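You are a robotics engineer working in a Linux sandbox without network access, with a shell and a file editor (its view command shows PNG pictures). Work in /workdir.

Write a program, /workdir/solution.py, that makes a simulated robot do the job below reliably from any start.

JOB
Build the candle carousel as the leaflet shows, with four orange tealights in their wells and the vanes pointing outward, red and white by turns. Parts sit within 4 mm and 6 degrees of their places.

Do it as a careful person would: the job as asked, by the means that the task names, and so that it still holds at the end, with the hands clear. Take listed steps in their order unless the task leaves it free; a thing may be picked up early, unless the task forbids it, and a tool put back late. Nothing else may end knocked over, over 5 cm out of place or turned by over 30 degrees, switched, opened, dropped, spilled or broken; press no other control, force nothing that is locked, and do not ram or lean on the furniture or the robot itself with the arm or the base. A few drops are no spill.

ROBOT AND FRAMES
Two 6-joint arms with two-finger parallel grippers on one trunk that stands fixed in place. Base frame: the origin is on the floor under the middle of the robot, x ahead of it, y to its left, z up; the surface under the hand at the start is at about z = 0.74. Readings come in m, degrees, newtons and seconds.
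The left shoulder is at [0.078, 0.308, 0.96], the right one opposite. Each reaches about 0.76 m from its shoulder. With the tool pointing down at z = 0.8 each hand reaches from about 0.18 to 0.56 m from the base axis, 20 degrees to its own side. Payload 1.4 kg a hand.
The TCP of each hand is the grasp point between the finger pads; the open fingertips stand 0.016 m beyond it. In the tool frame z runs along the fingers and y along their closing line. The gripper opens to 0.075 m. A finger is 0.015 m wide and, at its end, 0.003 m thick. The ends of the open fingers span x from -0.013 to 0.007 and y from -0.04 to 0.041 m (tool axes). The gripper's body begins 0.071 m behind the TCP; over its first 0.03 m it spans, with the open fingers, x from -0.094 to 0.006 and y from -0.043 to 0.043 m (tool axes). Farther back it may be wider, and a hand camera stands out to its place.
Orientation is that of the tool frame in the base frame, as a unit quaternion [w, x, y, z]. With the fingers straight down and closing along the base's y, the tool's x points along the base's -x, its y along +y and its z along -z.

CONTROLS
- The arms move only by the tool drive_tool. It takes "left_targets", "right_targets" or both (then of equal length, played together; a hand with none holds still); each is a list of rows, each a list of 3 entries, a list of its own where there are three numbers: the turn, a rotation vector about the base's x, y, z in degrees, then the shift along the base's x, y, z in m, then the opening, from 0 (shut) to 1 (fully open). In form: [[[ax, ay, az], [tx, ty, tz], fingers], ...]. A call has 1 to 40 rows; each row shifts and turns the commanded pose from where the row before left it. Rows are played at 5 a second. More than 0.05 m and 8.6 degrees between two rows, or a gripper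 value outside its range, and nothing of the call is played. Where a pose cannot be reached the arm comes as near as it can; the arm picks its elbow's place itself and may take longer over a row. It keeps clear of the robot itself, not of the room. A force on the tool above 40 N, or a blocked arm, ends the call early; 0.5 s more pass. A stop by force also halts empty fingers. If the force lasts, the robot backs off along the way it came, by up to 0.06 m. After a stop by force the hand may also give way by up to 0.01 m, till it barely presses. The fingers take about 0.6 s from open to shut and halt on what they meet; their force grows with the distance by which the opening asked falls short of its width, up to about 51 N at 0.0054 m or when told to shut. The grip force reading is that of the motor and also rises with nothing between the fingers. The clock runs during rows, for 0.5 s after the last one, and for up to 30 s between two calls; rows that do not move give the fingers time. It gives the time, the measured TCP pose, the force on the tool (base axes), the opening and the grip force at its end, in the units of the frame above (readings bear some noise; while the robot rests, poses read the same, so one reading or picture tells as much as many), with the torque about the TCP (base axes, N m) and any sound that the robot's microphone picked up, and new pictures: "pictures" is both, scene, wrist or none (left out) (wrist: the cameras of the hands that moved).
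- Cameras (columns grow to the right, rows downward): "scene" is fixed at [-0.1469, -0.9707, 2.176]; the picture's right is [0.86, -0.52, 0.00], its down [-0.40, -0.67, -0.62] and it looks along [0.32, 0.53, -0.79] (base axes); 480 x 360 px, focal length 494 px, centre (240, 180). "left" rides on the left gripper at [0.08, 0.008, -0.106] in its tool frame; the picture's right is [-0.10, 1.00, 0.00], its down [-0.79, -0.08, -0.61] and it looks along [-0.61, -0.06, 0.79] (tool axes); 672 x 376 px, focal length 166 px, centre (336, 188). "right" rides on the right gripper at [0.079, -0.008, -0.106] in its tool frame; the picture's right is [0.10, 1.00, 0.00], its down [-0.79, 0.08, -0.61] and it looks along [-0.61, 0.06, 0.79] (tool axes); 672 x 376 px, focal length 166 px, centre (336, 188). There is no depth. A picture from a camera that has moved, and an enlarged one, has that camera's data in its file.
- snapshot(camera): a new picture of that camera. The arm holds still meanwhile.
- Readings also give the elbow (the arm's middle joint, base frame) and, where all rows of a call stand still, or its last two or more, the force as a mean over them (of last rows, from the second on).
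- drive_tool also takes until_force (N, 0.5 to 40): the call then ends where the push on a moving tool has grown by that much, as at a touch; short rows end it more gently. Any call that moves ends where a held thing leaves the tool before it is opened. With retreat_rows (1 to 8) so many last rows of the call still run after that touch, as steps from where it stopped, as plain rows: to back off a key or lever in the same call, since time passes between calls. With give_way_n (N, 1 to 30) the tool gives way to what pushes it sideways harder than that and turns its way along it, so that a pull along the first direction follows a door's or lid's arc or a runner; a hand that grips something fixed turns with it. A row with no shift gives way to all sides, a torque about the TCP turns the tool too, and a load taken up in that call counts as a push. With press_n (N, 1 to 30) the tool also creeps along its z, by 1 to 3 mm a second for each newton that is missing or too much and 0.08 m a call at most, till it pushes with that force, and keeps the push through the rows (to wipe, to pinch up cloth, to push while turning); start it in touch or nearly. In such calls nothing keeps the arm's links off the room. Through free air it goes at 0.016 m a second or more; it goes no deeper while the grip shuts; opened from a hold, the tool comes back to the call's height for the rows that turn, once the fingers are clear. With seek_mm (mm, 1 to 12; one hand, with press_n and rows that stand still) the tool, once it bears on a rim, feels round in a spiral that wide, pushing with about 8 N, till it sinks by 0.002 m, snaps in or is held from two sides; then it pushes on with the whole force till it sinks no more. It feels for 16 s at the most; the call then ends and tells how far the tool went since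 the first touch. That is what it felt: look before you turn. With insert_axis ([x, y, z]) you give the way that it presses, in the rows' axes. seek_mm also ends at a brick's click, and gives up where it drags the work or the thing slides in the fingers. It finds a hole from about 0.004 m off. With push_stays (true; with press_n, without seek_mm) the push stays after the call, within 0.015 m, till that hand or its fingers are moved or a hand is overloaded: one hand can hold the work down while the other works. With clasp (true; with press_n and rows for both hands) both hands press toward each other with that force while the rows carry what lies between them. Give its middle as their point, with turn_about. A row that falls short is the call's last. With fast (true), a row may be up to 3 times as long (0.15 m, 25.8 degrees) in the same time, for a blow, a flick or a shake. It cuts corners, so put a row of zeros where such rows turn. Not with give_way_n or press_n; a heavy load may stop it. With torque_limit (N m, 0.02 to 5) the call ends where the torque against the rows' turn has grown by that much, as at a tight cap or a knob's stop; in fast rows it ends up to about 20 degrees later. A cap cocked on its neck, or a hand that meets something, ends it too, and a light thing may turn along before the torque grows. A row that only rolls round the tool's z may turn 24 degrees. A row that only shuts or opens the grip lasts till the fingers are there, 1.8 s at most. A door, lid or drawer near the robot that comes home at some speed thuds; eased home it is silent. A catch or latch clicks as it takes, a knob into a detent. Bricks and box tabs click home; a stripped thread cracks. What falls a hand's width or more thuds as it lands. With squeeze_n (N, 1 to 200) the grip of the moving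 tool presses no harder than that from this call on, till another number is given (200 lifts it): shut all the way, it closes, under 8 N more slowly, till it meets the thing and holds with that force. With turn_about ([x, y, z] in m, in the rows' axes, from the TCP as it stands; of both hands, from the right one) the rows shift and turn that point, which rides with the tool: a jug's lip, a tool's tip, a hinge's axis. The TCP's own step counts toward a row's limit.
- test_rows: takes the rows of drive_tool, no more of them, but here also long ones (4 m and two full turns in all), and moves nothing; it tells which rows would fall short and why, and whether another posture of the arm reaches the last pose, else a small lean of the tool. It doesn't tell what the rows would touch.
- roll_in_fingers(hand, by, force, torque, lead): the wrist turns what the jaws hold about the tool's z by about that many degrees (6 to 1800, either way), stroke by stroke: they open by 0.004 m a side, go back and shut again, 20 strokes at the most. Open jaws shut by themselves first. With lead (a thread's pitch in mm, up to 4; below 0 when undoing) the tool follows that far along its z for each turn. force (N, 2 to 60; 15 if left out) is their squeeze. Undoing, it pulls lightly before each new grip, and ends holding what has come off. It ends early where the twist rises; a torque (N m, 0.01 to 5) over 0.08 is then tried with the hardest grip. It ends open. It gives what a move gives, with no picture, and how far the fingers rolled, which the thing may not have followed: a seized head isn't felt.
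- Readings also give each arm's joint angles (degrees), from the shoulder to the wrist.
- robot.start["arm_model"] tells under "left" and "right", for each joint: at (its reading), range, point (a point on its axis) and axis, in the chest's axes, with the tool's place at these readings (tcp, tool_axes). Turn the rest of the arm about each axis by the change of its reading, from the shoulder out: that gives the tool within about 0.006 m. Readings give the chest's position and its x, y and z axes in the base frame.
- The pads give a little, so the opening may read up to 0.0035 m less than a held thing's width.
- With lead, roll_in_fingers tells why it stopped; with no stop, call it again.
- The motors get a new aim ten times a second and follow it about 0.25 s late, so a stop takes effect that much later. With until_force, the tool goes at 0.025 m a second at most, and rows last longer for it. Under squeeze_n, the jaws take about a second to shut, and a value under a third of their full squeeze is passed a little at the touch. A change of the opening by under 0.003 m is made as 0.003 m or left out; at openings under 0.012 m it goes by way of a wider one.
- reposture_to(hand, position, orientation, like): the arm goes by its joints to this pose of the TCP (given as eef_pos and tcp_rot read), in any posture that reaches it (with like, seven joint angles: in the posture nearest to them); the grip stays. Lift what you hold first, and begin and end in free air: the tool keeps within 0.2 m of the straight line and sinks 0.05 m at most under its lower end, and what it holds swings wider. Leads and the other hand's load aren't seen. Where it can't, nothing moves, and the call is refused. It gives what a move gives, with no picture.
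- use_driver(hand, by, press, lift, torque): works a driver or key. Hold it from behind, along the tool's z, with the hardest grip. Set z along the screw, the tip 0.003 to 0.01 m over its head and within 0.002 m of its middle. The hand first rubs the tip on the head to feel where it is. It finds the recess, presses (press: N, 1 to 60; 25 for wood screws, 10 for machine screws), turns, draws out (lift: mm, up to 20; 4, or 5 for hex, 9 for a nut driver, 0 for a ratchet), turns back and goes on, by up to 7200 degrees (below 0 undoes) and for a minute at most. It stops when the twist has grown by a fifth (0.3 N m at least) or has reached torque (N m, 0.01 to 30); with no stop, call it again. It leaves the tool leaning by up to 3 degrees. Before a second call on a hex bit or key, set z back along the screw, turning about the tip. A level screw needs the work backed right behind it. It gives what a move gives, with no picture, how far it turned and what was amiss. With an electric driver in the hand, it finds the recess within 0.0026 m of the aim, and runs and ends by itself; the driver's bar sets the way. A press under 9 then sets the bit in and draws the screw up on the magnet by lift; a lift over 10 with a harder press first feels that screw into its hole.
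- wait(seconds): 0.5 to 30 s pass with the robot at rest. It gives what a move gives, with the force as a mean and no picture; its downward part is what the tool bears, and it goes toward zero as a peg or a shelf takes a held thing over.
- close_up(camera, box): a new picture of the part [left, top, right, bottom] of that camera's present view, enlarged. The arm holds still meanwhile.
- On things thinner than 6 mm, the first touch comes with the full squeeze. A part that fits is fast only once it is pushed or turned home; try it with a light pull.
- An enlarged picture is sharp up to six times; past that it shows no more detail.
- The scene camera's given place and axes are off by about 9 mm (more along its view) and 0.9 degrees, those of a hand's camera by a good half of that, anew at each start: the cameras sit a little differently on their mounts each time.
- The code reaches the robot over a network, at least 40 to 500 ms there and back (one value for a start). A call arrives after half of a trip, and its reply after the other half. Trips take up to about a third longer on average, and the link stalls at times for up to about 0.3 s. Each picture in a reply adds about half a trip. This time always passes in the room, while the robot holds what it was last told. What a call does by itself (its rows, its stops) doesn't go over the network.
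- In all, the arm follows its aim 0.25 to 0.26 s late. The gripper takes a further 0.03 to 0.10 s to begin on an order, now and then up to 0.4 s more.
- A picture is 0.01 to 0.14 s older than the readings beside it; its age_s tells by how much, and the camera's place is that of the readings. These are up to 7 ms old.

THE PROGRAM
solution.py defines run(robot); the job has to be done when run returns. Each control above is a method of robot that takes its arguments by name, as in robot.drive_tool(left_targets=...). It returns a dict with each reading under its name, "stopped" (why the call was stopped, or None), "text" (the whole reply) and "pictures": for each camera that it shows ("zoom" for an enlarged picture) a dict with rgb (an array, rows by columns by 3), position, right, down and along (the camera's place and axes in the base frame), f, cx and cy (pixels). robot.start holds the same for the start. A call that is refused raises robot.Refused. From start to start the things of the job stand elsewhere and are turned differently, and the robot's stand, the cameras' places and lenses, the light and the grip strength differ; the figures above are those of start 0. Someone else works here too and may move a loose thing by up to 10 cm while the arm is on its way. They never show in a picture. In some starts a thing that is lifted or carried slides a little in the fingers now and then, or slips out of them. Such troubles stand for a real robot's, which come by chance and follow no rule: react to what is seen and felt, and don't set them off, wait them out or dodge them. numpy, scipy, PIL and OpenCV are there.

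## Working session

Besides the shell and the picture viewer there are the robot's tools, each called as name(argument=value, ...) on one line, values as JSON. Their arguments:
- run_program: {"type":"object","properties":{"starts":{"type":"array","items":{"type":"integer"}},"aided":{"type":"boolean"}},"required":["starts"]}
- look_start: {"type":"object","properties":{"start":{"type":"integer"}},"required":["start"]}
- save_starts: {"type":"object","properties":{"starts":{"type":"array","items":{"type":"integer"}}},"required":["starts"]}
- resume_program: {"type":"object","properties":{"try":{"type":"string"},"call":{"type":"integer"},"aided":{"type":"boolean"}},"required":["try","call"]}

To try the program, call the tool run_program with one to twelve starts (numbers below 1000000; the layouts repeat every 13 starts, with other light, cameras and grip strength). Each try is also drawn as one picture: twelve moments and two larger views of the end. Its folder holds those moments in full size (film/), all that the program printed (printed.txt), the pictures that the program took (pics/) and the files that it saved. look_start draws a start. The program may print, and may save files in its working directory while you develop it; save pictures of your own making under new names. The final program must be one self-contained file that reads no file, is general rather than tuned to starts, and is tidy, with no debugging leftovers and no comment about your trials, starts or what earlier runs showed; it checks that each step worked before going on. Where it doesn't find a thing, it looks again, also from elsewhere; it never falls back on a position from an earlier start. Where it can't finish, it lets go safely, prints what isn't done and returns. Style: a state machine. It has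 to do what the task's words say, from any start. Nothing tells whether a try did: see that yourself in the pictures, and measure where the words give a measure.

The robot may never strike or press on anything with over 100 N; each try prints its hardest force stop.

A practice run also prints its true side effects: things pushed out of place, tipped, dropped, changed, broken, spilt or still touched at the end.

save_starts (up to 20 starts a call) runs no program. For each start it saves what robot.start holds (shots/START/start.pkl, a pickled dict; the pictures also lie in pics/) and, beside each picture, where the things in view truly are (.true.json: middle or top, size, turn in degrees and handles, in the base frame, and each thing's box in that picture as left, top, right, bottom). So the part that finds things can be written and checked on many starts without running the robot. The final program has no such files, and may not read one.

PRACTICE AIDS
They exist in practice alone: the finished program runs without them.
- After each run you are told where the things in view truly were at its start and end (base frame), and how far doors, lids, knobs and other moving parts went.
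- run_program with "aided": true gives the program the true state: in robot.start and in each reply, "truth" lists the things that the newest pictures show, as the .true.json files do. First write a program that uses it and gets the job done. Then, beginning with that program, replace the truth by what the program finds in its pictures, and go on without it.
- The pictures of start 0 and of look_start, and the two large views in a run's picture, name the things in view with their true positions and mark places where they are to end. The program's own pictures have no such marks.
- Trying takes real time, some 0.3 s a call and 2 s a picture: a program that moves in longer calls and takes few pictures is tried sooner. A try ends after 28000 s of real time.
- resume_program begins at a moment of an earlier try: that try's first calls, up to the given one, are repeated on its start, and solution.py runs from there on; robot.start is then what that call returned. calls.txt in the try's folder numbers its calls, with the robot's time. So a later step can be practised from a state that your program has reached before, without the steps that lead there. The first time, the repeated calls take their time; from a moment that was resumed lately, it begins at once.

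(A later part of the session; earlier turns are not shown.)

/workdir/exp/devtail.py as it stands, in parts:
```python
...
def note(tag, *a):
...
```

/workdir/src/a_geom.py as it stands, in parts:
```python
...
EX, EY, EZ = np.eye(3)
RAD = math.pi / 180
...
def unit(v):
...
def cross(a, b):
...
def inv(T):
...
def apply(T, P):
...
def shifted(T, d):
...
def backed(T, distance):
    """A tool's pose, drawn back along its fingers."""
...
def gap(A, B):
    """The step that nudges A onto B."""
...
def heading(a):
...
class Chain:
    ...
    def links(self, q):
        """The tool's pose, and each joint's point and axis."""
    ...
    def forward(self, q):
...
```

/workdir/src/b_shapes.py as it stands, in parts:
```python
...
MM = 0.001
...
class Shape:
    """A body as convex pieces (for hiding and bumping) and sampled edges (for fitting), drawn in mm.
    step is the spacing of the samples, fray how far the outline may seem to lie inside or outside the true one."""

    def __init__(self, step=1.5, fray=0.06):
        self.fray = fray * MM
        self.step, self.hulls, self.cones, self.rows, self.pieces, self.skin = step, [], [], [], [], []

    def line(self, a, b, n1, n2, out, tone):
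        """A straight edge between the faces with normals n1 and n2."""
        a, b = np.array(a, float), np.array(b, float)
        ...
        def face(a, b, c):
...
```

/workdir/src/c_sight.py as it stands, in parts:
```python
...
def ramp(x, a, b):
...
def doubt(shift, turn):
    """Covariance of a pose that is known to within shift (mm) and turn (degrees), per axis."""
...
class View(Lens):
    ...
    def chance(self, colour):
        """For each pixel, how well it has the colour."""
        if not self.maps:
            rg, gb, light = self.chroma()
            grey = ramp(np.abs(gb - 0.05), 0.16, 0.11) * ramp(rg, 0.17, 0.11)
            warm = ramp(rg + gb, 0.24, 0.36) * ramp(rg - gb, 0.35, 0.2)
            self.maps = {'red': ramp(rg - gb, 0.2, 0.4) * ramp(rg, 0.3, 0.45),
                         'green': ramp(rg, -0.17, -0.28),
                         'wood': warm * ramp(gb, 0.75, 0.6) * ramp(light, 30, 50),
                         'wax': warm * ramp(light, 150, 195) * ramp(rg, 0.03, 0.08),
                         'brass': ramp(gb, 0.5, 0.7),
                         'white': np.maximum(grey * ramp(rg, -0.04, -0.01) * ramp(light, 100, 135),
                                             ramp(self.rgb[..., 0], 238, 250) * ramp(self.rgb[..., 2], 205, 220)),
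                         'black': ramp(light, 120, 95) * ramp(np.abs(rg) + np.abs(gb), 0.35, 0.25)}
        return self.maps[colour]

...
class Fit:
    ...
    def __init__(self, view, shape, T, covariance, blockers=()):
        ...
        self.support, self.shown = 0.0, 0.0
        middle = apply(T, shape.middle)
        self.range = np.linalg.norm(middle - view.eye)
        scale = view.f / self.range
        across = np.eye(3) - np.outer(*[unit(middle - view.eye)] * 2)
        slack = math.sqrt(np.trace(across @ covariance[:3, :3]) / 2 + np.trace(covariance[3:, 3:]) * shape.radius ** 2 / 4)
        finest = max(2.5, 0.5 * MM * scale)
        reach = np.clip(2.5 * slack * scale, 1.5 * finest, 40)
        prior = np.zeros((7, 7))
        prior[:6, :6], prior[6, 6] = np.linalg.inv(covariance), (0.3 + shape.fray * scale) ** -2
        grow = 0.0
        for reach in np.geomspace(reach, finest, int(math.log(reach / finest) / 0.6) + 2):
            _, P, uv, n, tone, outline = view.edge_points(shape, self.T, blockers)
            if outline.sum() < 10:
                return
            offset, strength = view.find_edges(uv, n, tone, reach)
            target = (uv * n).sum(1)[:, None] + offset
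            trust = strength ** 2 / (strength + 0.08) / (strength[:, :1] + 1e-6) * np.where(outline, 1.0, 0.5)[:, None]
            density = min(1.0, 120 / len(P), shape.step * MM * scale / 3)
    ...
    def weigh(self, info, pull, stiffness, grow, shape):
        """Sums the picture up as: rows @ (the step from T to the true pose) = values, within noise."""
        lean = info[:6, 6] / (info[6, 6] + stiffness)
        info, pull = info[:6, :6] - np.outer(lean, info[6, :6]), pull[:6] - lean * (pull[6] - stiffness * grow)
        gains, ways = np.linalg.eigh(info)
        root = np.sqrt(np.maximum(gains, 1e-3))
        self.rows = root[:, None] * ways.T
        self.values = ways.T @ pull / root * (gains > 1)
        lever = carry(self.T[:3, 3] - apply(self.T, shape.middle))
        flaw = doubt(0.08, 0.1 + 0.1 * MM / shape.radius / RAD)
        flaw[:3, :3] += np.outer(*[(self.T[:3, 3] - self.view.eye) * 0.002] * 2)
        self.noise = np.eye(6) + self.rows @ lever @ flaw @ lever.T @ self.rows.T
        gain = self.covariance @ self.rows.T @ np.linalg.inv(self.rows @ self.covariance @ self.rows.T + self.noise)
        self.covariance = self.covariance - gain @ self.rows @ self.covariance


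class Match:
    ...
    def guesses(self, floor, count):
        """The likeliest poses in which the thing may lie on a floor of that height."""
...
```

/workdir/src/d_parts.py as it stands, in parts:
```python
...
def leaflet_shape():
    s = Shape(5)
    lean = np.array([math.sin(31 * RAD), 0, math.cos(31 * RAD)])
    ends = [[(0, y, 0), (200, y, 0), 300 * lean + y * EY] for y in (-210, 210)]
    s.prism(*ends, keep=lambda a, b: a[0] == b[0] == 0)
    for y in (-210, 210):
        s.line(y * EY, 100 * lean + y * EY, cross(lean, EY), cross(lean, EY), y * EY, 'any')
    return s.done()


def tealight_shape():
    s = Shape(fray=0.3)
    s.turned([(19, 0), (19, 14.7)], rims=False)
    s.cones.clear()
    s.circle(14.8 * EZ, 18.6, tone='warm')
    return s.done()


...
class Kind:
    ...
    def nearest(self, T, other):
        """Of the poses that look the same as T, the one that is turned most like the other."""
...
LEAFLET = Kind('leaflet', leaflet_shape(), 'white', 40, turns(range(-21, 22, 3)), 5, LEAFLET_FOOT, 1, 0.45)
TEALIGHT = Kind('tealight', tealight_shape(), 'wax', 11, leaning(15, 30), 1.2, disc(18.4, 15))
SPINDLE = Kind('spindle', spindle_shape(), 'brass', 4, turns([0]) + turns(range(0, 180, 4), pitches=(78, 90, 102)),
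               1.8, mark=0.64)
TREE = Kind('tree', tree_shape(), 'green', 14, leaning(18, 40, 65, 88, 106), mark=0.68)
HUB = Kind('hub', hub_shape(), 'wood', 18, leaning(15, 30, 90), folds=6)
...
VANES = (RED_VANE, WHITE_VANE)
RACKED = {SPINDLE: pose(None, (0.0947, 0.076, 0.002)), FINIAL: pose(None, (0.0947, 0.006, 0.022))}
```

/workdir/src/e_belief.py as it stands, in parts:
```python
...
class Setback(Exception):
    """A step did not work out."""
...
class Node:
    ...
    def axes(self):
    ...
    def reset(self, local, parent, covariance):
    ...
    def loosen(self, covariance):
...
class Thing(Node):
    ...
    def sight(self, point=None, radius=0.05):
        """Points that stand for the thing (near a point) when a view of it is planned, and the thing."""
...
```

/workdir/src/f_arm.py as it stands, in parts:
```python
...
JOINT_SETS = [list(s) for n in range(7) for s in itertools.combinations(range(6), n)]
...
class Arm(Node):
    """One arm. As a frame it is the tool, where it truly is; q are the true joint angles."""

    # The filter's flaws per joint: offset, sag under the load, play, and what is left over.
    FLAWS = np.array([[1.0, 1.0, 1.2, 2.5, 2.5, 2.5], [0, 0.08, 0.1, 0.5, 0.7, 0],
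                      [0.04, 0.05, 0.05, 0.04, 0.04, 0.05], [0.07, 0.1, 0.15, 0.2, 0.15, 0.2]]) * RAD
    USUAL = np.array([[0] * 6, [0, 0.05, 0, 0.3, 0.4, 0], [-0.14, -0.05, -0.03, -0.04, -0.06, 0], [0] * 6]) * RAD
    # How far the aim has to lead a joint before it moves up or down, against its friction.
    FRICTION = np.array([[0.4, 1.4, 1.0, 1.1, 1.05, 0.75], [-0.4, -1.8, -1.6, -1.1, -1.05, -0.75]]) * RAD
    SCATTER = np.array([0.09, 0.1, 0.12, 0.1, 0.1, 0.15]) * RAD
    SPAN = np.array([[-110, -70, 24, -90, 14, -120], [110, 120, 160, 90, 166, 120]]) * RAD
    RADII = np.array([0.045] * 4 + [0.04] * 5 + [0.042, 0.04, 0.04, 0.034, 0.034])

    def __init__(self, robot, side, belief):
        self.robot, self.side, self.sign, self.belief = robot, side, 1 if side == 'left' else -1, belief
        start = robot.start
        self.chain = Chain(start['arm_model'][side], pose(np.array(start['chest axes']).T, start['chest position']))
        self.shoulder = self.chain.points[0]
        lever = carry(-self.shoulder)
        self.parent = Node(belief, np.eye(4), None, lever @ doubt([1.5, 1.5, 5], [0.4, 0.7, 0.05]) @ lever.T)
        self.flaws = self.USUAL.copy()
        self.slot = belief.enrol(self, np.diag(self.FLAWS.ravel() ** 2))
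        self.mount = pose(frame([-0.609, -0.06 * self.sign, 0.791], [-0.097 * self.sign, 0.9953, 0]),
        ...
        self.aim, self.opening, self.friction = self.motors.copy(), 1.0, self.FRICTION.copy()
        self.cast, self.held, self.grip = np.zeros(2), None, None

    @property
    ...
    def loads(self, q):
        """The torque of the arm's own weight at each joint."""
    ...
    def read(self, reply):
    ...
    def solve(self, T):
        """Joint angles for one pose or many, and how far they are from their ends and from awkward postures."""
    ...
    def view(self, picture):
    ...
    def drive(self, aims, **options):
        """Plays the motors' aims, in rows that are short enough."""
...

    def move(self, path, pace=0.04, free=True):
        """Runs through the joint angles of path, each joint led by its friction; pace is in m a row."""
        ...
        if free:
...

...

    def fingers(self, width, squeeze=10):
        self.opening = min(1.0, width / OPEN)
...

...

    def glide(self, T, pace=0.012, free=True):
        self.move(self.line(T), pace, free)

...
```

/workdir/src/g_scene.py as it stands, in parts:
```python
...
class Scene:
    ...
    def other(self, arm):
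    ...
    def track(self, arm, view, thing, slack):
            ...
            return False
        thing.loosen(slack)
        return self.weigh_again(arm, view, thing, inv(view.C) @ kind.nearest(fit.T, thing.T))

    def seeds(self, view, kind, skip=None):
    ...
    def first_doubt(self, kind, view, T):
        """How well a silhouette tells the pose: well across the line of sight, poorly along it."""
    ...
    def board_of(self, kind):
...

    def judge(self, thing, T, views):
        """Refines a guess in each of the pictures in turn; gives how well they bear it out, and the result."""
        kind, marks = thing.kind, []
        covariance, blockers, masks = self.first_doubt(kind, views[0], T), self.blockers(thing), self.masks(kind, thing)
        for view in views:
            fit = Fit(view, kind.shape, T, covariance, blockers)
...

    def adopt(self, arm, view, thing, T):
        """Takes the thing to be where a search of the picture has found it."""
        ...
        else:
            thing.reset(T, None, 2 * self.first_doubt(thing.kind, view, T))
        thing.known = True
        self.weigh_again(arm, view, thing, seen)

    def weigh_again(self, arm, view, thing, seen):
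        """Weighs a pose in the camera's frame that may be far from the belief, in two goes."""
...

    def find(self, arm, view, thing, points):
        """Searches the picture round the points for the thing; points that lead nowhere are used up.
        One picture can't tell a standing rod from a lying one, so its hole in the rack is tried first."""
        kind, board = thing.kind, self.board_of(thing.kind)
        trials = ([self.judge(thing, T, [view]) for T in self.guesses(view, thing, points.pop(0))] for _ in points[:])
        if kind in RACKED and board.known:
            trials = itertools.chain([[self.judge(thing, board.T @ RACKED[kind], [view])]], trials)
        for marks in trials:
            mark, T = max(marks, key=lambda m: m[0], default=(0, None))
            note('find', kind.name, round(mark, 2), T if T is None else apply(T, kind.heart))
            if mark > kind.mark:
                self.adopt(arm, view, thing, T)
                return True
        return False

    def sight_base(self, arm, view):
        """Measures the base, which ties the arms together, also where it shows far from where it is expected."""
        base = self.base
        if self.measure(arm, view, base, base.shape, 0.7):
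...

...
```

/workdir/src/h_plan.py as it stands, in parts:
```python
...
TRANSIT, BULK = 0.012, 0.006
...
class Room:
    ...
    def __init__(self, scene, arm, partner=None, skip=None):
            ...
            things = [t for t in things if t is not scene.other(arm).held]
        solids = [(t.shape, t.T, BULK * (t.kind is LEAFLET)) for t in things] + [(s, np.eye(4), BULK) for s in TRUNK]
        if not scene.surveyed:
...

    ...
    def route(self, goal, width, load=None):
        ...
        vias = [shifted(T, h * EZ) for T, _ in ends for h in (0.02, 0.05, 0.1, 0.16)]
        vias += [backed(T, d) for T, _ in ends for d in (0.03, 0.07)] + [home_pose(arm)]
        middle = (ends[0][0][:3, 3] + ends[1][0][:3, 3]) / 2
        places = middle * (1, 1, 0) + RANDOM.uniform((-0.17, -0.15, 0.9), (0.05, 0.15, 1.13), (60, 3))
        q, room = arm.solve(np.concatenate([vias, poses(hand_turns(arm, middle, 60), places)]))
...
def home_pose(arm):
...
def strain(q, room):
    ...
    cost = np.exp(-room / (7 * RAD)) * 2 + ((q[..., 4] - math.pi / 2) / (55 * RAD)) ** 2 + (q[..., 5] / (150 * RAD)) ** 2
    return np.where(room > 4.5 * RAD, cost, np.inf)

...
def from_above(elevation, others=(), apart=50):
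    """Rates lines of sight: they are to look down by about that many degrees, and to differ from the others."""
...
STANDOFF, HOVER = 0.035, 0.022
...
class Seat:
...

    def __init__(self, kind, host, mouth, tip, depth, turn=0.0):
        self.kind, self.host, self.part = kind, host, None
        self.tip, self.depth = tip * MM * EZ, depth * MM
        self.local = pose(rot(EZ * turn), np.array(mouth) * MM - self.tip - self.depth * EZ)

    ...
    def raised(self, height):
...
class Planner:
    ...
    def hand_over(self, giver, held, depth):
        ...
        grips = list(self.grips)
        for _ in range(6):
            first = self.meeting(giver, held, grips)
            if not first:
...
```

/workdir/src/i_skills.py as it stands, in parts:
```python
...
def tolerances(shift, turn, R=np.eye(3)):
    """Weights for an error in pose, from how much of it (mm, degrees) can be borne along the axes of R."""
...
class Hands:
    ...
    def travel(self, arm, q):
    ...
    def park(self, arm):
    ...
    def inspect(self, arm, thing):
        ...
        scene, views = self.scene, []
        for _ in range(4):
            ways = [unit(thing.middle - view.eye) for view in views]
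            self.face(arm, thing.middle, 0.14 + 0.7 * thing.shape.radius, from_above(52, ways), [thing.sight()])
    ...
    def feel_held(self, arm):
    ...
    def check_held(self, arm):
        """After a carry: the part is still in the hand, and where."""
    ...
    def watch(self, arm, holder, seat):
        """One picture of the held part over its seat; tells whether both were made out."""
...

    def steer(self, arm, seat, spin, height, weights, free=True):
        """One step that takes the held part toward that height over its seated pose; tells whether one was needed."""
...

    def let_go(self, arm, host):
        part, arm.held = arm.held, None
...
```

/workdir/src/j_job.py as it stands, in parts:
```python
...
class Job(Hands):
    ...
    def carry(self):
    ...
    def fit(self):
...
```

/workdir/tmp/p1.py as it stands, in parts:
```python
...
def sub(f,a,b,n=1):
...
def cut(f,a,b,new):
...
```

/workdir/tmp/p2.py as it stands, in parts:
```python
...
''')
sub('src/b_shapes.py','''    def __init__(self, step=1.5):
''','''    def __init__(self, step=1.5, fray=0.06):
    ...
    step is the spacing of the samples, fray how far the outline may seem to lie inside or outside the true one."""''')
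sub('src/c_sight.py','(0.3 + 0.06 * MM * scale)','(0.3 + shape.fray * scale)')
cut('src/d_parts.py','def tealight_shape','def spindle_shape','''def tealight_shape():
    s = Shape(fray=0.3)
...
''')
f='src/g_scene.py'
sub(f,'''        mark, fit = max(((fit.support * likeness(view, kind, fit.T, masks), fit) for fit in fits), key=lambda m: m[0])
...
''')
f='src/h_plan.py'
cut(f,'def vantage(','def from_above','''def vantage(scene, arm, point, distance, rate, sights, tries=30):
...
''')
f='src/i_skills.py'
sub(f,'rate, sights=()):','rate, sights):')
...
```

```bash
cd /workdir; cat exp/devtail.py build.py rp.py tmp/p1.py; ls runs | tail -30; nproc
```

```text
# ================================================================ development harness
import pickle as _pk, time as _tm, os as _os, traceback as _tb, json as _js
np.set_printoptions(precision=2, suppress=True, linewidth=220)
class Dev:
    robot = None; out = None; before = None; hook = None; t0 = _tm.time(); job = None
class Logged:
    def __init__(s, r, n=0):
        s.r = r; s.Refused = r.Refused; s.n = n; s.truth = {}
        s.f = open('log.pkl', 'wb'); s.start = s.dump('start', {}, r.start)
    def dump(s, name, k, rep):
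        rep = dict(rep); pics = rep.get('pictures', {})
        rep['pictures'] = {c: {**p, 'rgb': cv2.imencode('.jpg', p['rgb'][..., ::-1], [1, 97, cv2.IMWRITE_JPEG_SAMPLING_FACTOR, cv2.IMWRITE_JPEG_SAMPLING_FACTOR_444])[1]} for c, p in pics.items()}
        _pk.dump((s.n, name, k, rep, ''), s.f); s.f.flush()
        rep = dict(rep); rep['pictures'] = {c: {**p, 'rgb': cv2.imdecode(p['rgb'], 1)[..., ::-1].copy()} for c, p in rep['pictures'].items()}
        s.last = rep
        if rep.get('truth'): s.truth = rep['truth']
        return rep
    def __getattr__(s, name):
        def call(**k):
            s.n += 1
            return s.dump(name, k, getattr(s.r, name)(**k))
        return call
_U = np.repeat([MM, RAD], 3)
def _name(n):
    return n.kind.name if isinstance(n, Thing) else n.side if isinstance(n, Arm) else str(n)
def _truth(t):
    tr = Dev.robot.truth
    tr = tr.get('things', []) if isinstance(tr, dict) else tr
    key = t.kind.name.split()[-1] if t.kind in (TEALIGHT, TREE, HUB, BASE) else t.kind.name
    c = [x for x in tr if x['name'].endswith(key)]
    if not c: return ''
    x = min(c, key=lambda x: np.linalg.norm(np.array(x['centre']) - t.middle))
    return f" true{(np.array(x['centre']) * 1e3)} d{(t.middle - x['centre']) * 1e3} yaw {x.get('yaw')} tilt {x.get('tilt')}"
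def _ids():
    g = globals(); ids = {}
    for k, v in g.items():
        if isinstance(v, Kind):
            ids[id(v)] = ('kind', k); ids.setdefault(id(v.shape), ('shape', k))
    return ids
class _Dump(_pk.Pickler):
    def persistent_id(s, o):
        if o is Dev.robot: return ('robot', 0)
        if isinstance(o, View): return ('none', 0)
        if isinstance(o, type) and globals().get(o.__name__) is o and o.__module__ == Job.__module__: return ('kind', o.__name__)
        return s.ids.get(id(o))
class _Load(_pk.Unpickler):
    def persistent_load(s, p):
        return Dev.robot if p[0] == 'robot' else None if p[0] == 'none' else globals()[p[1]] if p[0] == 'kind' else globals()[p[1]].shape
def checkpoint(job, state):
    with open(f'cp_{Dev.robot.n}.pkl', 'wb') as f:
        d = _Dump(f); d.ids = _ids(); d.dump((job, state.__name__, RANDOM.bit_generator.state, Dev.first))
def restore(path):
    job, state, rs, first = _Load(open(path, 'rb')).load()
    RANDOM.bit_generator.state = rs; Dev.first = first
    return job, state
def note(tag, *a):
    if Dev.hook: Dev.hook(tag, *a)
    if tag == 'before': Dev.before = a[0].T; return
    if tag == 'measure':
        side, node, good, fit = a
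        a = (side, _name(node), 'ok' if good else 'NO', f'sup {fit.support:.2f} shown {fit.shown:.2f} sur {getattr(fit, "surprise", -1):.1f} r {fit.range:.2f}', gap(Dev.before, fit.T) / _U)
    elif tag == 'state':
        if not Dev.hook: checkpoint(*a)
        a = (a[1].__name__.upper(), _name(a[0].part), f'clock {Dev.robot.last.get("clock")} real {_tm.time() - Dev.t0:.0f} cpu {_tm.process_time():.0f}')
    elif tag == 'things':
        ts = a[1:] or [t for t in a[0].things if t.known]
        a = ['\n   ' + f'{t.kind.name} {t.middle * 1e3} z{t.T[:3, 2]} yaw {math.atan2(t.T[1, 0], t.T[0, 0]) / RAD:.0f}' + _truth(t) for t in ts]
    elif tag == 'grasp':
        arm, part, grip = a
        a = (arm.side, part.kind.name, 'err(tool)', np.kron(np.eye(2), arm.T[:3, :3].T) @ gap(arm.T, part.T @ grip.G) / _U, 'q', arm.q / RAD, 'G', grip.G[:3, 3] / MM, grip.G[:3, 2])
    elif tag in ('enter', 'pushed'):
        arm, part, seat = a
        H = carry(apply(part.T, seat.tip) - part.T[:3, 3]) @ part.against(seat.host)
        a = (arm.side, 'tip', (apply(part.T, seat.tip) - seat.mouth) / MM, 'tilt', swing(seat.T[:3, 2], part.T[:3, 2]) / RAD, 'sd', np.sqrt(np.diag(H @ arm.belief.P @ H.T)) / _U, 'q', arm.q / RAD, 'F', Dev.robot.last.get(arm.side + '_wrist_force'), _truth(part))
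    elif tag == 'seated':
        part, seat, e = a
        a = (part.kind.name, np.array(e), gap(seat.T, part.kind.nearest(part.T, seat.T)) / _U, _truth(part))
    elif tag == 'setback':
        print('SETBACK', Dev.robot.n, a[0])
    print(Dev.robot.n, tag, *a, file=Dev.out, flush=True)
RESUME = None
def run(robot):
    Dev.out = open('notes.txt', 'w')
    Dev.robot = Logged(robot, RESUME[1] if RESUME else 0)
    try:
        if RESUME:
            job, state = restore(f'/workdir/runs/{RESUME[0]}/cp_{RESUME[1]}.pkl')
            Dev.robot.start = Dev.first
            state = RESUME[2] or state
        else:
            Dev.first = {**Dev.robot.start, 'pictures': {k: {**p, 'rgb': p['rgb'][..., :0]} for k, p in Dev.robot.start['pictures'].items()}}
            job, state = Job(Dev.robot), 'get_bearings'
        job.run(getattr(job, state))
    except Exception:
        print(_tb.format_exc()[-900:])
import sys,glob,re
src=''.join(open(f).read() for f in sorted(glob.glob('/workdir/src/*.py')))
mode=sys.argv[1] if len(sys.argv)>1 else 'dev'
if mode=='final':
    src=''.join(l for l in src.splitlines(True) if not l.lstrip().startswith('note('))
else:
    src+=open('/workdir/exp/devtail.py').read()
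    if mode=='resume': src+=f'RESUME=({sys.argv[2]!r},{int(sys.argv[3])},{(sys.argv[4] if len(sys.argv)>4 and sys.argv[4]!="-" else None)!r})\n'
    for extra in sys.argv[2:]:
        if extra.endswith('.py'): src+=open(extra).read()
compile(src,'solution.py','exec'); open('/workdir/solution.py','w').write(src); print(mode,len(src.splitlines()),'lines')
"""Offline replay: rp.replay(run, upto, hook) runs the try's own solution.py on its log."""
from dev import *
import io,os
class Done(BaseException): pass
def entries(run):
    out=[]
    with open(run+'/log.pkl','rb') as f:
        while True:
            try: out.append(pickle.load(f))
            except Exception: break
    return out
def dec(rep):
    rep=dict(rep); rep['pictures']={c:{**p,'rgb':cv2.imdecode(p['rgb'],1)[...,::-1].copy()} for c,p in rep['pictures'].items()}; return rep
class Refused(Exception): pass
class Player:
    Refused=Refused
    def __init__(s,L,n,upto): s.L={e[0]:e for e in L}; s.n=n; s.upto=upto; s.truth={}; s.last={}; s.start=dec(L[0][3])
    def __getattr__(s,name):
        if name.startswith('_'): raise AttributeError(name)
        def call(**k):
            s.n+=1
            if s.n>s.upto or s.n>max(s.L): raise Done()
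            if s.n not in s.L: raise Refused('replayed')
            e=s.L[s.n]
            if e[1]!=name: print('DESYNC',s.n,e[1],name); raise Done()
            rep=dec(e[3]); s.last=rep
            if rep.get('truth'): s.truth=rep['truth']
            return rep
        return call
def path(run): return run if '/' in str(run) else (f'runs/{run}' if '_' in str(run) else glob.glob(f'runs/{int(run):03d}_*')[0])
def module(run,own=True):
    import types
    m=types.ModuleType('sol'); sys.modules['sol']=m
    exec(compile(open(path(run)+'/solution.py' if own else 'solution.py').read(),'solution.py','exec'),m.__dict__); return m
def checkpoints(run): return sorted(int(os.path.basename(f)[3:-4]) for f in glob.glob(path(run)+'/cp_*.pkl'))
def replay(run,first,upto,hook=None,own=True,quiet=True,m=None):
    m=m or module(run,own); n=max(c for c in checkpoints(run) if c<first or c==min(checkpoints(run)))
    m.Dev.robot=Player(entries(path(run)),n,upto); m.Dev.out=io.StringIO() if quiet else sys.stdout
    job,state=m.restore(f'{path(run)}/cp_{n}.pkl'); m.Dev.job=job
    m.Dev.hook=lambda tag,*a: hook and hook(m,m.Dev.robot.n,tag,*a)
    try: job.run(getattr(job,state))
    except Done: pass
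    return m,job
def overlays(run,calls,own=True):
    ims={}
    def hook(m,n,tag,*a):
        if n in calls and tag in('measure','inspect','track','find'):
            fr=sys._getframe(3); view=fr.f_locals.get('view'); sc=m.Dev.job.scene
            ims[n]=(view,[(t.shape,t.T) for t in sc.things if t.known]+[(m.jaws(x.width),x.T) for x in sc.arms],view.C.copy())
    for n in calls:
        if n not in ims: m,job=replay(run,n,max(c for c in calls if c<n+25),hook,own)
    out=[]
    for n in calls:
        if n not in ims: continue
        view,items,C=ims[n]; view.C=C; im=np.clip(view.rgb,0,255).astype(np.uint8).copy()
        for k,it in enumerate(items):
            _,P,uv,nn,tone,ol=view.edge_points(*it,[b for b in items if b is not it])
            for p in uv: cv2.circle(im,tuple(int(x) for x in p*16),14,[(0,255,0),(0,255,255),(255,0,255),(0,0,255)][k%4],-1,cv2.LINE_AA,4)
        out.append((n,im))
    return out
if __name__=='__main__':
    run=sys.argv[1]; calls=[int(x) for x in sys.argv[2].split(',')]; mode=sys.argv[3] if len(sys.argv)>3 else 'over'
    if mode=='raw':
        L={e[0]:e for e in entries(path(run))}; out=[(n,list(dec(L[n][3])['pictures'].values())[0]['rgb']) for n in calls]
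    else: out=overlays(run,calls)
    k=len(out); show([i for n,i in out],1 if k==1 else 2 if k<=6 else 3,1.0 if k<=6 else 0.7,[str(n) for n,i in out])
import re
def sub(f,a,b,n=1):
    s=open(f).read(); assert s.count(a)>=1,(f,a); assert n!=1 or s.count(a)==1,(f,a,s.count(a)); open(f,'w').write(s.replace(a,b))

def cut(f,a,b,new):
    s=open(f).read(); assert s.count(a)==1,(f,a,s.count(a)); i=s.index(a); j=s.index(b,i) if b else len(s); open(f,'w').write(s[:i]+new+s[j:])
002_start1
003_start4
004_start0
006_start4
007_start13
007_start2
007_start6
008_start11
009_start2
009_start6
010_start2
011_start2
012_start0
012_start1
012_start10
012_start11
012_start12
012_start2
012_start3
012_start4
012_start5
012_start7
012_start8
012_start9
013_start4
014_start0
015_start0
015_start2
2
```

View /workdir/start0/pics/000_scene.png

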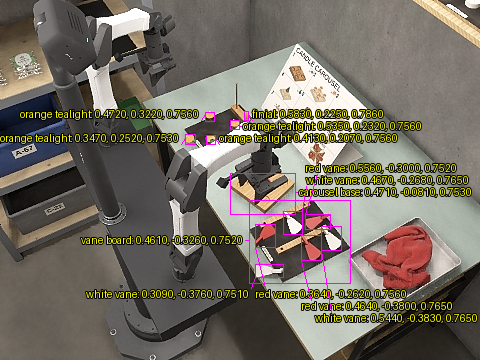

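```bash
cd /workdir; ls runs/015_start0 | head -40; grep -v "move\|measure" runs/015_start0/notes.txt | cut -c1-260 | tail -60; cat tmp/fr3.py
```

```text
calls.txt
cp_0.pkl
cp_46.pkl
cp_51.pkl
cp_55.pkl
cp_68.pkl
cp_97.pkl
cp_99.pkl
film
film.png
log.pkl
notes.txt
pics
printed.txt
solution.py
51 find finial 0.74 [0.6  0.22 0.79]
51 find finial 0.82 [0.62 0.22 0.76]
51 find spindle 0.49 [0.6  0.29 0.82]
51 find spindle 0.68 [0.65 0.29 0.76]
51 missing []
51 things 
   base [480.79 -84.98 752.99] z[0. 0. 1.] yaw 17 true[471. -81. 753.] d[ 9.79 -3.98 -0.01] yaw -163.0 tilt 0 
   leaflet [801.25 102.47 869.05] z[-0.  0.  1.] yaw 0 
   vane board [ 468.79 -331.24  752.65] z[-0. -0.  1.] yaw -2 
   spindle board [500.89 210.8  755.48] z[-0. -0.  1.] yaw 2 true[489. 213. 755.] d[11.89 -2.2   0.48] yaw -88.0 tilt 0 
   hub [518.26 141.43 760.54] z[-0.01 -0.    1.  ] yaw 6 true[504. 146. 764.] d[14.26 -4.57 -3.46] yaw 6.0 tilt 0 
   tree [403.21 146.34 789.77] z[-0.    0.01  1.  ] yaw -0 true[393. 147. 787.] d[10.21 -0.66  2.77] yaw 177.0 tilt 0 
   tealight [482.53 318.42 758.26] z[0.04 0.05 1.  ] yaw -0 true[472. 322. 756.] d[10.53 -3.58  2.26] yaw -46.0 tilt 0 
   tealight [421.05 206.75 764.  ] z[0.13 0.05 0.99] yaw -0 true[413. 207. 756.] d[ 8.05 -0.25  8.  ] yaw 8.0 tilt 0 
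   tealight [546.01 228.49 755.54] z[0.   0.05 1.  ] yaw -0 true[535. 232. 756.] d[11.01 -3.51 -0.46] yaw -134.0 tilt 0 
   tealight [360.42 248.94 749.67] z[-0.36  0.1   0.93] yaw 2 true[347. 252. 753.] d[13.42 -3.06 -3.33] yaw 85.0 tilt 20 
   finial [618.11 217.5  758.91] z[-0.97  0.21  0.16] yaw 42 true[583. 225. 786.] d[ 35.11  -7.5  -27.09] yaw -88.0 tilt 0 
   spindle [659.34 293.98 758.08] z[ 0.97  0.05 -0.23] yaw -165 true[581. 295. 826.] d[ 78.34  -1.02 -67.92] yaw -88.0 tilt 1 
   red vane [ 367.23 -268.14  765.19] z[-0.09 -0.03  1.  ] yaw 17 true[ 364. -262.  756.] d[ 3.23 -6.14  9.19] yaw 18.0 tilt 6 
   white vane [ 316.04 -380.02  754.39] z[-0.62 -0.42  0.67] yaw 138 true[ 309. -376.  751.] d[ 7.04 -4.02  3.39] yaw 139.0 tilt 46 
   red vane [ 559.3  -306.    758.78] z[-0.11 -0.49  0.87] yaw 175 true[ 556. -300.  752.] d[ 3.3  -6.    6.78] yaw 175.0 tilt 31 
   white vane [ 473.43 -274.4   769.49] z[-0.01  0.03  1.  ] yaw -95 true[ 467. -268.  765.] d[ 6.43 -6.4   4.49] yaw -92.0 tilt 2 
   red vane [ 472.4  -385.73  763.88] z[0.02 0.15 0.99] yaw -100 true[ 464. -380.  765.] d[ 8.4  -5.73 -1.12] yaw -92.0 tilt 2 
   white vane [ 549.28 -388.9   768.65] z[-0.06 -0.04  1.  ] yaw -93 true[ 544. -383.  765.] d[ 5.28 -5.9   3.65] yaw -92.0 tilt 2
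51 state CHOOSE None clock None real 72 cpu 8
51 state LOCATE tealight clock None real 72 cpu 8
53 inspect tealight 0.77
55 inspect tealight 0.88
55 things 
   tealight [359.05 246.57 751.63] z[-0.34 -0.01  0.94] yaw 2 true[347. 252. 753.] d[12.05 -5.43 -1.37] yaw 85.0 tilt 20
55 state PICK tealight clock None real 79 cpu 9
55 plan 0 0.57 1
65 grasp left tealight err(tool) [-0.   -0.04  0.05  0.   -0.24  0.55] q [ 12.79  16.04 147.56 -11.87  93.59  -6.2 ] G [-2.58  0.94 24.22] [ 0.16 -0.06 -0.98]
68 state CARRY tealight clock None real 97 cpu 9
68 state FIT tealight clock None real 97 cpu 9
75 steer 14 [ -0.76  -1.06 -20.67   0.56   0.1   -0.29]
76 steer 14 [ 0.51 -0.3  -2.37  0.14 -0.76 -1.99]
77 steer 14 [-0.51  0.77 -2.35  0.36 -0.54 -2.02]
78 steer 14 [-1.95  1.79 -1.41  0.41 -0.38 -1.64]
79 steer 14 [ 0.25  0.06 -1.49  0.   -0.78 -1.62]
82 steer 9 [ 0.07 -0.42 -6.96  0.02 -0.77 -1.38]
83 steer 9 [ 0.65 -0.91 -0.56 -0.25 -1.09 -1.79]
84 steer 9 [ 0.52 -0.56 -0.73 -0.19 -1.08 -1.78]
85 steer 9 [ 0.04 -0.19 -0.69 -0.13 -1.   -1.78]
87 steer 9 [ 0.28 -0.1  -0.96 -0.11 -1.   -1.74]
87 enter left tip [-0.28  0.1   3.96] tilt [ 0.09  1.   -0.  ] sd [0.15 0.14 0.14 0.2  0.2  1.28] q [43.98 65.18 47.15 59.86 89.16  2.76] F None  true[408. -48. 777.] d[ 9.76 -3.32  0.3 ] yaw 61.0 tilt 2
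87 steer 7 [ 0.28 -0.1  -3.5  -0.11 -1.   -1.74]
88 steer 2 [-0.44  0.23 -7.5  -0.   -0.86 -1.75]
89 steer 2 [-1.91  2.15 -3.61  0.57 -0.42 -2.27]
90 steer -1 [-1.44  1.54 -4.95  0.52 -0.55 -2.17]
91 steer -5 [-1.71  1.23 -9.08  0.46 -0.6  -2.21]
92 steer -3 [-0.73  0.48 -5.17  0.6  -0.56 -2.43]
93 steer -7 [-0.89  0.54 -9.32  0.61 -0.57 -2.54]
94 pushed left tip [ 0.87 -0.36 -4.11] tilt [-0.67  0.49  0.  ] sd [0.67 0.66 0.78 0.24 0.24 1.28] q [43.84 64.52 50.28 56.49 89.09  3.53] F [8.3, -7.3, 5.9]  true[409. -49. 771.] d[ 9.84 -2.68 -1.77] yaw 61.0 tilt 12
97 state CHECK tealight clock 220.6 real 151 cpu 11
99 seated tealight [ 3.84 11.41] [ 3.41 -0.64  3.13 -9.05 -6.95  0.  ]  true[409. -49. 771.] d[11.37 -1.86 -0.87] yaw 61.0 tilt 12
99 state CHOOSE tealight clock None real 152 cpu 11
99 state LOCATE tealight clock None real 152 cpu 11
99 setback no free way for the right arm
99 state RECOVER tealight clock None real 153 cpu 11
import pickle,numpy as np
np.set_printoptions(precision=2,suppress=True,linewidth=200)
D=pickle.load(open('/workdir/tmp/fr.pkl','rb')); R=np.pi/180
for d in D:
    if d['pace']<0.01 and d['run']!='014_start0' and d['side']=='left' and d['n']>70:
        print(d['run'][-1],d['n'],' '.join(f"{s/R:6.2f}" if w else '      ' for s,w in zip(d['step'],d['way'])),'|',' '.join(f"{s/R:6.2f}" if w else '      ' for s,w in zip(d['edge'],d['way'])),'|',d['miss']/R)
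for j in range(6):
    for w in (1,-1):
        S=[d for d in D if d['way'][j]==w and (abs(d['step'][j])>1*R)]
        A=np.array([[1,abs(d['load'][j])] for d in S]); b=np.array([d['edge'][j]/R for d in S]); x=np.linalg.lstsq(A,b,rcond=None)[0]
        print(j,w,len(S),x,'mean',b.mean().round(2),'res',(A@x-b).std().round(2))
```

```bash
cd /workdir; cp -r src tmp/src_015; cat > tmp/e1.py <<'EOF'
exec(open('tmp/p1.py').read())
f='src/f_arm.py'
cut(f,"    # How far the aim has to lead","    SPAN =",'''    # How far the aim has to lead a joint before it moves up or down against its friction: unloaded, and per N m.
    FRICTION = np.array([[0.57, 0.39, 0.36, 1.03, 1.25, 0.84], [-0.51, -0.35, -0.82, -1.13, -1.19, -0.86]]) * RAD
    BINDING = np.array([[0, 0.12, 0.12, 0.37, 0, 0], [0, -0.2, -0.11, -0.2, 0, 0]]) * RAD
    SCATTER = np.array([0.06, 0.08, 0.12, 0.1, 0.1, 0.15]) * RAD
''')
sub(f,"        self.cast, self.held, self.grip = np.zeros(2), None, None\n","        self.leaning, self.stuck = np.zeros(6), np.zeros(6, bool)\n        self.cast, self.held, self.grip = np.zeros(2), None, None\n")
cut(f,"    def move(self","    def fingers",'''    def lead(self, way, q):
        """How far the aim has to lead the joints for them to move that way (1 or -1), or to stay put (0)."""
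        up, down = self.friction + self.BINDING * np.abs(self.loads(q))
        return (up + down) / 2 + way * (up - down) / 2

    def motor_step(self, q):
        return q - self.q - self.flaws[1] * (self.loads(q) - self.weights[1])

    def move(self, path, pace=0.04):
        """Runs through the joint angles of path, each joint led by its friction; pace is in m a row."""
        goals = [self.motors] + [self.motors + self.motor_step(q) for q in path]
        steps = [gap(self.chain.forward(a), self.chain.forward(b)) for a, b in zip(goals, goals[1:])]
        marks = np.cumsum([0] + [max(np.linalg.norm(s[:3]), 0.33 * np.linalg.norm(s[3:]), 1e-6) for s in steps])
        times = np.linspace(0, 1, int(1.35 * marks[-1] / pace) + 3)
        times = marks[-1] * (0.3 * times + 0.7 * times ** 2 * (3 - 2 * times))
        ways = np.diff(goals, axis=0)
        ways = np.sign(ways) * (np.abs(ways) > 0.04 * RAD)
        aims = [np.array([np.interp(t, marks, column) for column in np.transpose(goals)]) for t in times]
        aims = [q + self.lead(ways[min(np.searchsorted(marks, t, 'right'), len(ways)) - 1], q) for t, q in zip(times, aims)]
        self.leaning = np.zeros(6)
        self.drive(aims + [aims[-1]] * 3 + [goals[-1] + self.lead(0, goals[-1])])
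        note('move', self.side, (goals[-1] - goals[0]) / RAD, (self.motors - goals[-1]) / RAD)
        miss = np.clip(goals[-1] - self.motors, -0.6 * RAD, 0.6 * RAD) * (np.abs(goals[-1] - goals[0]) > 1 * RAD)
        self.friction += 0.2 * miss * (ways[-1] == [[1], [-1]])
        self.friction = np.clip(self.friction, self.FRICTION - 0.6 * RAD, self.FRICTION + 0.6 * RAD)

    def relax(self):
        """Aims each joint where it is, so that the arm neither creeps nor presses on anything."""
        self.leaning = np.zeros(6)
        self.drive([self.motors + self.lead(0, self.q)] * 2)

''')
cut(f,"    def glide(self",None,'''    def glide(self, T, pace=0.012):
        self.move(self.line(T), pace)

    def best_step(self, point, step, weights):
        """Joint steps for a small step of a point of the hand; weights @ error tells how much an error matters.
        A joint that is left stuck stays exact, so only those move that gain more than they scatter."""
        J = weights @ carry(point - self.T[:3, 3]) @ np.kron(np.eye(2), self.parent.T[:3, :3]) @ self.J
        want, options = weights @ step, []
        for joints in JOINT_SETS:
            A, dq = J[:, joints], np.zeros(6)
            dq[joints] = np.linalg.solve(A.T @ A + 300 * np.eye(len(joints)), A.T @ want)
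            fresh = (np.sign(dq) != self.leaning)[joints]
            cost = ((J @ dq - want) ** 2).sum() + ((A * self.SCATTER[joints] * (0.4 + 0.6 * fresh)) ** 2).sum()
            outside = (np.minimum(self.q + dq - self.low, self.high - self.q - dq)[joints] < 0).any()
            options.append((cost + (0.1 + 0.1 * fresh).sum() + 1e3 * outside, joints, dq))
        return min(options, key=lambda option: option[0])[2]

    def nudge(self, point, step, weights):
        """Takes such a step if it does any good. A joint is first led a little short; while it goes on the same way,
        it keeps leaning on its friction, and so follows its aim exactly."""
        dq = self.best_step(point, step, weights)
        if not dq.any():
            return False
        way, before, q = np.sign(dq), self.motors, self.q + dq
        dq = np.where(self.stuck, way * np.maximum(np.abs(dq), 0.12 * RAD), self.motor_step(q) * np.abs(way))
        going_on = (way == self.leaning) & (way != 0)
        aim = np.where(going_on, self.aim, self.motors + self.lead(way, q) - way * 0.25 * RAD) + dq
        self.drive(np.linspace(aim - dq, aim, int(np.linalg.norm(step[:3]) / 0.004) + 2)[1:])
        self.leaning, self.stuck = way, (way != 0) & (np.abs(self.motors - before) < 0.03 * RAD)
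        note('nudge', dq / RAD, (self.motors - before) / RAD, going_on * 1)
        return True
''')
f='src/b_shapes.py'
sub(f,"step is the spacing of the samples, fray how far the outline may seem to lie inside or outside the true one.","step is the spacing of the samples, vague the share by which it may look too large or too small.")
sub(f,"def __init__(self, step=1.5, fray=0.06):\n        self.fray = fray * MM\n","def __init__(self, step=1.5, vague=0.002):\n        self.vague = vague\n")
sub('src/d_parts.py',"Shape(fray=0.3)","Shape(vague=0.025)")
f='src/c_sight.py'
sub(f,"""        prior = np.zeros((7, 7))
        prior[:6, :6], prior[6, 6] = np.linalg.inv(covariance), (0.3 + shape.fray * scale) ** -2
""","""        self.vague = block_diag(np.outer(*[(middle - view.eye) * shape.vague] * 2), np.zeros((3, 3)))
        prior = block_diag(np.linalg.inv(covariance + self.vague), (0.3 + 0.06 * MM * scale) ** -2)
""")
sub(f,"""        flaw = doubt(0.08, 0.1 + 0.1 * MM / shape.radius / RAD)
        flaw[:3, :3] += np.outer(*[(self.T[:3, 3] - self.view.eye) * 0.002] * 2)
""","""        flaw = doubt(0.08, 0.1 + 0.1 * MM / shape.radius / RAD) + self.vague
""")
sub(f,"'wax': warm * ramp(light, 150, 195) * ramp(rg, 0.03, 0.08),","'wax': warm * ramp(light + 60 * ramp(rg, 0.32, 0.42), 150, 195) * ramp(rg, 0.03, 0.08),")
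f='src/g_scene.py'
sub(f,"""        thing.loosen(slack)
        return self.weigh_again(arm, view, thing, inv(view.C) @ kind.nearest(fit.T, thing.T))
""","""        seen = inv(view.C) @ kind.nearest(fit.T, thing.T)
        if self.weigh_again(arm, view, thing, seen):
            return True
        thing.loosen(slack)
        return self.weigh_again(arm, view, thing, seen)
""")
sub(f,"    def judge(self, thing, T, views):","    def judge(self, thing, T, views, covariance=None):")
sub(f,"""        kind, marks = thing.kind, []
        covariance, blockers, masks = self.first_doubt(kind, views[0], T), self.blockers(thing), self.masks(kind, thing)
""","""        kind, marks, blockers, masks = thing.kind, [], self.blockers(thing), self.masks(thing.kind, thing)
        covariance = self.first_doubt(kind, views[0], T) if covariance is None else covariance
""")
cut(f,"    def find(self","    def sight_base",'''    def find(self, arm, view, thing, points):
        """Searches the picture round the points for the thing; points that lead nowhere are used up.
        One picture can't tell a standing rod from a lying one, so its hole in the rack is tried first."""
        kind, board = thing.kind, self.board_of(thing.kind)
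        if kind in RACKED and board.known:
            mark, T = self.judge(thing, board.T @ RACKED[kind], [view], doubt(3, 2))
            note('find', 'racked', kind.name, round(mark, 2))
            if mark > 0.65 * kind.mark:
                return self.adopt(arm, view, thing, T, doubt(4, 3))
        while points:
            marks = [self.judge(thing, T, [view]) for T in self.guesses(view, thing, points.pop(0))]
            mark, T = max(marks, key=lambda m: m[0], default=(0, None))
            note('find', kind.name, round(mark, 2), T if T is None else apply(T, kind.heart))
            if mark > kind.mark:
                return self.adopt(arm, view, thing, T, 2 * self.first_doubt(kind, view, T))
        return False

''')
sub(f,"    def adopt(self, arm, view, thing, T):","    def adopt(self, arm, view, thing, T, covariance=None):")
sub(f,"            thing.reset(T, None, 2 * self.first_doubt(thing.kind, view, T))\n        thing.known = True\n        self.weigh_again(arm, view, thing, seen)\n","            thing.reset(T, None, covariance)\n        thing.known = True\n        self.weigh_again(arm, view, thing, seen)\n        return True\n")
f='src/h_plan.py'
sub(f,"        vias += [backed(T, d) for T, _ in ends for d in (0.03, 0.07)] + [home_pose(arm)]\n",
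"        vias += [backed(T, d) for T, _ in ends for d in (0.03, 0.07)] + [home_pose(arm)]\n        vias += [shifted(T, d * heading(k * math.pi / 3)) for T, _ in ends for d in (0.04, 0.1) for k in range(6)]\n")
sub(f,"    return np.where(room > 4.5 * RAD, cost, np.inf)","    cost += (np.maximum(70 * RAD - q[..., 2], 0) / (35 * RAD)) ** 2\n    return np.where(room > 4.5 * RAD, cost, np.inf)")
sub(f,"(t.shape, t.T, BULK * (t.kind is LEAFLET))","(t.shape, t.T, BULK * (t.kind is LEAFLET))")
sub('src/d_parts.py',"for y in (-210, 210)]\n    s.prism","for y in (-240, 240)]\n    s.prism")
sub(f,"""    def __init__(self, kind, host, mouth, tip, depth, turn=0.0):
        self.kind, self.host, self.part = kind, host, None
""","""    def __init__(self, kind, host, mouth, tip, depth, turn=0.0):
        self.kind, self.host, self.part = kind, host, None
        self.fall = 0.003 if kind is TEALIGHT else -0.004 if kind in (SPINDLE, HUB, TREE) else 0.0
""")
f='src/i_skills.py'
sub(f,"        for _ in range(4):\n            if not arm.nudge(","        for _ in range(6):\n            if not arm.nudge(")
cut(f,"    def steer(self","    def let_go",'''    def steer(self, arm, seat, spin, height, weights):
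        """One step that takes the held part toward that height over its seated pose; tells whether one was needed.
        Through the mouth it goes on the slant that the shoulder gives alone, which leaves the other joints exact."""
        part, (_, points, axes) = arm.held, arm.chain.links(arm.q)
        tip, slant, rise = apply(part.T, seat.tip), cross(axes[1], seat.mouth - points[1]), height - seat.depth + 0.0005
        T = shifted(seat.raised(height) @ spin, (slant / slant[2] - EZ) * np.interp(rise, (-0.008, -0.003, 0.01), (0, -0.003, 0.01)))
        step = carry(tip - part.T[:3, 3]) @ gap(part.T, T)
        note('steer', round((height - seat.depth) / MM), step / np.repeat([MM, RAD], 3))
        return arm.nudge(tip, step, weights)

    def line_up(self, arm, seat, spin):
        """Brings the part's tip to just over the mouth of its seat, watched by both cameras."""
        scene, part, helper = self.scene, arm.held, self.scene.other(arm)
        self.park(helper)
        self.travel(arm, arm.solve(seat.raised(seat.depth + HOVER) @ spin @ inv(part.local))[0])
        self.check_held(arm)
        self.watch(arm, arm, seat)
        own_way = unit(seat.mouth - arm.camera.T[:3, 3])
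        self.face(helper, seat.mouth + 0.008 * EZ, 0.15, from_above(28, [own_way], 75), [thing.sight(seat.mouth) for thing in (part, seat.host)])
        weights = tolerances((0.6, 0.6, 2), (1.5, 1.5, 2 if part.kind in VANES else 30))
        for height in (0.007, 0.004, 0.004, 0.004, 0.004):
            seen = [self.watch(eye, arm, seat) for eye in (helper, arm)]
            if not any(seen):
                raise Setback(f'the {part.kind.name} and its seat do not show together')
            steps = 0
            while steps < 9 and self.steer(arm, seat, spin, seat.depth + height, weights):
                steps += 1
            if steps:
                arm.relax()
            elif height < 0.007:
                return

    def height_over(self, seat, part):
        return (apply(inv(seat.T) @ part.T, seat.tip) - seat.tip)[2]

    def insert(self, arm, seat, spin):
        """Lowers the lined-up part into its seat, till it is home or goes no farther."""
        part, stalls = arm.held, 0
        note('enter', arm, part, seat)
        while stalls < 4 and self.height_over(seat, part) > seat.fall + 0.0005:
            height = self.height_over(seat, part)
            inside = seat.depth - height
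            goal = max(min(height - 0.8 * min(inside, 0.025), seat.depth) - 0.003, seat.fall - 0.001)
            lateral = 0.7 if inside < 0.002 else 1.2
            self.steer(arm, seat, spin, goal, tolerances((lateral, lateral, 0.7), (2, 2, 3 if part.kind in VANES else 30)))
            self.feel_held(arm)
            stalls = stalls + 1 if self.height_over(seat, part) > height - 0.0005 else 0
        note('pushed', arm, part, seat)
        arm.relax()
        for eye in (self.scene.other(arm), arm):
            self.watch(eye, arm, seat)
        note('pushed', arm, part, seat)

''')
EOF
./py tmp/e1.py && ./py build.py dev; grep -n "210" src/d_parts.py
```

```text
dev 2169 lines
38:    for y in (-210, 210):
```

run_program(starts=[0,2], aided=true)

```text
start 0: the program ran to its end; ended at 392 s after 237 calls; force stops 0; side effects: none; picture: runs/016_start0/film.png
truly, at the start (base frame, m): carousel base middle [0.471, -0.081, 0.753], turned -163.0 degrees; spindle middle [0.581, 0.295, 0.826], turned -88.0 degrees; wooden tree middle [0.393, 0.147, 0.787], turned 177.0 degrees; vane hub middle [0.504, 0.146, 0.764], turned 6.0 degrees; finial middle [0.583, 0.225, 0.786], turned -88.0 degrees; orange tealight middle [0.347, 0.252, 0.753], turned 85.0 degrees; orange tealight middle [0.413, 0.207, 0.756], turned 8.0 degrees; orange tealight middle [0.472, 0.322, 0.756], turned -46.0 degrees; orange tealight middle [0.535, 0.232, 0.756], turned -134.0 degrees; red vane middle [0.364, -0.262, 0.756], turned 18.0 degrees; white vane middle [0.467, -0.268, 0.765], turned -92.0 degrees; red vane middle [0.464, -0.38, 0.765], turned -92.0 degrees; white vane middle [0.309, -0.376, 0.751], turned 139.0 degrees; red vane middle [0.556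, -0.3, 0.752], turned 175.0 degrees; white vane middle [0.544, -0.383, 0.765], turned -92.0 degrees; vane board middle [0.461, -0.326, 0.752], turned -92.0 degrees
truly, at the end (base frame, m): carousel base middle [0.471, -0.081, 0.753], turned -163.0 degrees; spindle middle [0.581, 0.295, 0.826], turned -88.0 degrees; wooden tree middle [0.393, 0.147, 0.787], turned 177.0 degrees; vane hub middle [0.504, 0.146, 0.764], turned 6.0 degrees; finial middle [0.583, 0.225, 0.786], turned -88.0 degrees; orange tealight middle [0.408, -0.048, 0.767], turned 60.0 degrees; orange tealight middle [0.503, -0.018, 0.767], turned -3.0 degrees; orange tealight middle [0.437, -0.143, 0.767], turned -91.0 degrees; orange tealight middle [0.535, 0.232, 0.756], turned -134.0 degrees; red vane middle [0.364, -0.262, 0.756], turned 18.0 degrees; white vane middle [0.467, -0.268, 0.765], turned -92.0 degrees; red vane middle [0.464, -0.38, 0.765], turned -92.0 degrees; white vane middle [0.309, -0.376, 0.751], turned 139.0 degrees; red vane middle [0.556, -0.3, 0.752], turned 175.0 degrees; white vane middle [0.544, -0.383, 0.765], turned -92.0 degrees; spindle board middle [0.489, 0.213, 0.755], turned -88.0 degrees
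SETBACK 237 no grip is found for the tealight

start 2: the program ran to its end; ended at 394 s after 223 calls; force stops 0; side effects: cr light2 is still touched; picture: runs/016_start2/film.png
truly, at the start (base frame, m): carousel base middle [0.464, 0.003, 0.753], turned 104.0 degrees; spindle middle [0.554, 0.387, 0.826], turned -89.0 degrees; wooden tree middle [0.38, 0.208, 0.787], turned -10.0 degrees; vane hub middle [0.606, 0.223, 0.761], turned -103.0 degrees; finial middle [0.554, 0.317, 0.786], turned -89.0 degrees; orange tealight middle [0.341, 0.359, 0.756], turned 18.0 degrees; orange tealight middle [0.335, 0.285, 0.756], turned -49.0 degrees; orange tealight middle [0.478, 0.383, 0.756], turned 145.0 degrees; orange tealight middle [0.426, 0.322, 0.756], turned -86.0 degrees; red vane middle [0.34, -0.179, 0.755], turned 135.0 degrees; white vane middle [0.446, -0.18, 0.765], turned -89.0 degrees; red vane middle [0.454, -0.328, 0.753], turned -114.0 degrees; white vane middle [0.356, -0.27, 0.76], turned -14.0 degrees; red vane middle [0.602, -0.169, 0.747], turned -98.0 degrees; white vane middle [0.528, -0.291, 0.765], turned -89.0 degrees; vane board middle [0.443, -0.238, 0.752], turned -89.0 degrees
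truly, at the end (base frame, m): carousel base middle [0.463, 0.003, 0.753], turned 104.0 degrees; spindle middle [0.554, 0.387, 0.826], turned -89.0 degrees; wooden tree middle [0.38, 0.208, 0.787], turned -10.0 degrees; vane hub middle [0.606, 0.223, 0.761], turned -103.0 degrees; finial middle [0.554, 0.317, 0.786], turned -89.0 degrees; orange tealight middle [0.5, 0.064, 0.767], turned -24.0 degrees; orange tealight middle [0.404, 0.041, 0.767], turned -88.0 degrees; orange tealight middle [0.479, 0.383, 0.792], turned 145.0 degrees; orange tealight middle [0.426, -0.057, 0.767], turned -131.0 degrees; red vane middle [0.34, -0.179, 0.755], turned 135.0 degrees; white vane middle [0.446, -0.18, 0.765], turned -89.0 degrees; red vane middle [0.454, -0.328, 0.753], turned -114.0 degrees; white vane middle [0.356, -0.27, 0.76], turned -14.0 degrees; red vane middle [0.602, -0.169, 0.747], turned -98.0 degrees; white vane middle [0.528, -0.291, 0.765], turned -89.0 degrees; spindle board middle [0.46, 0.308, 0.755], turned -89.0 degrees
SETBACK 223 the tealight does not show in the hand
```

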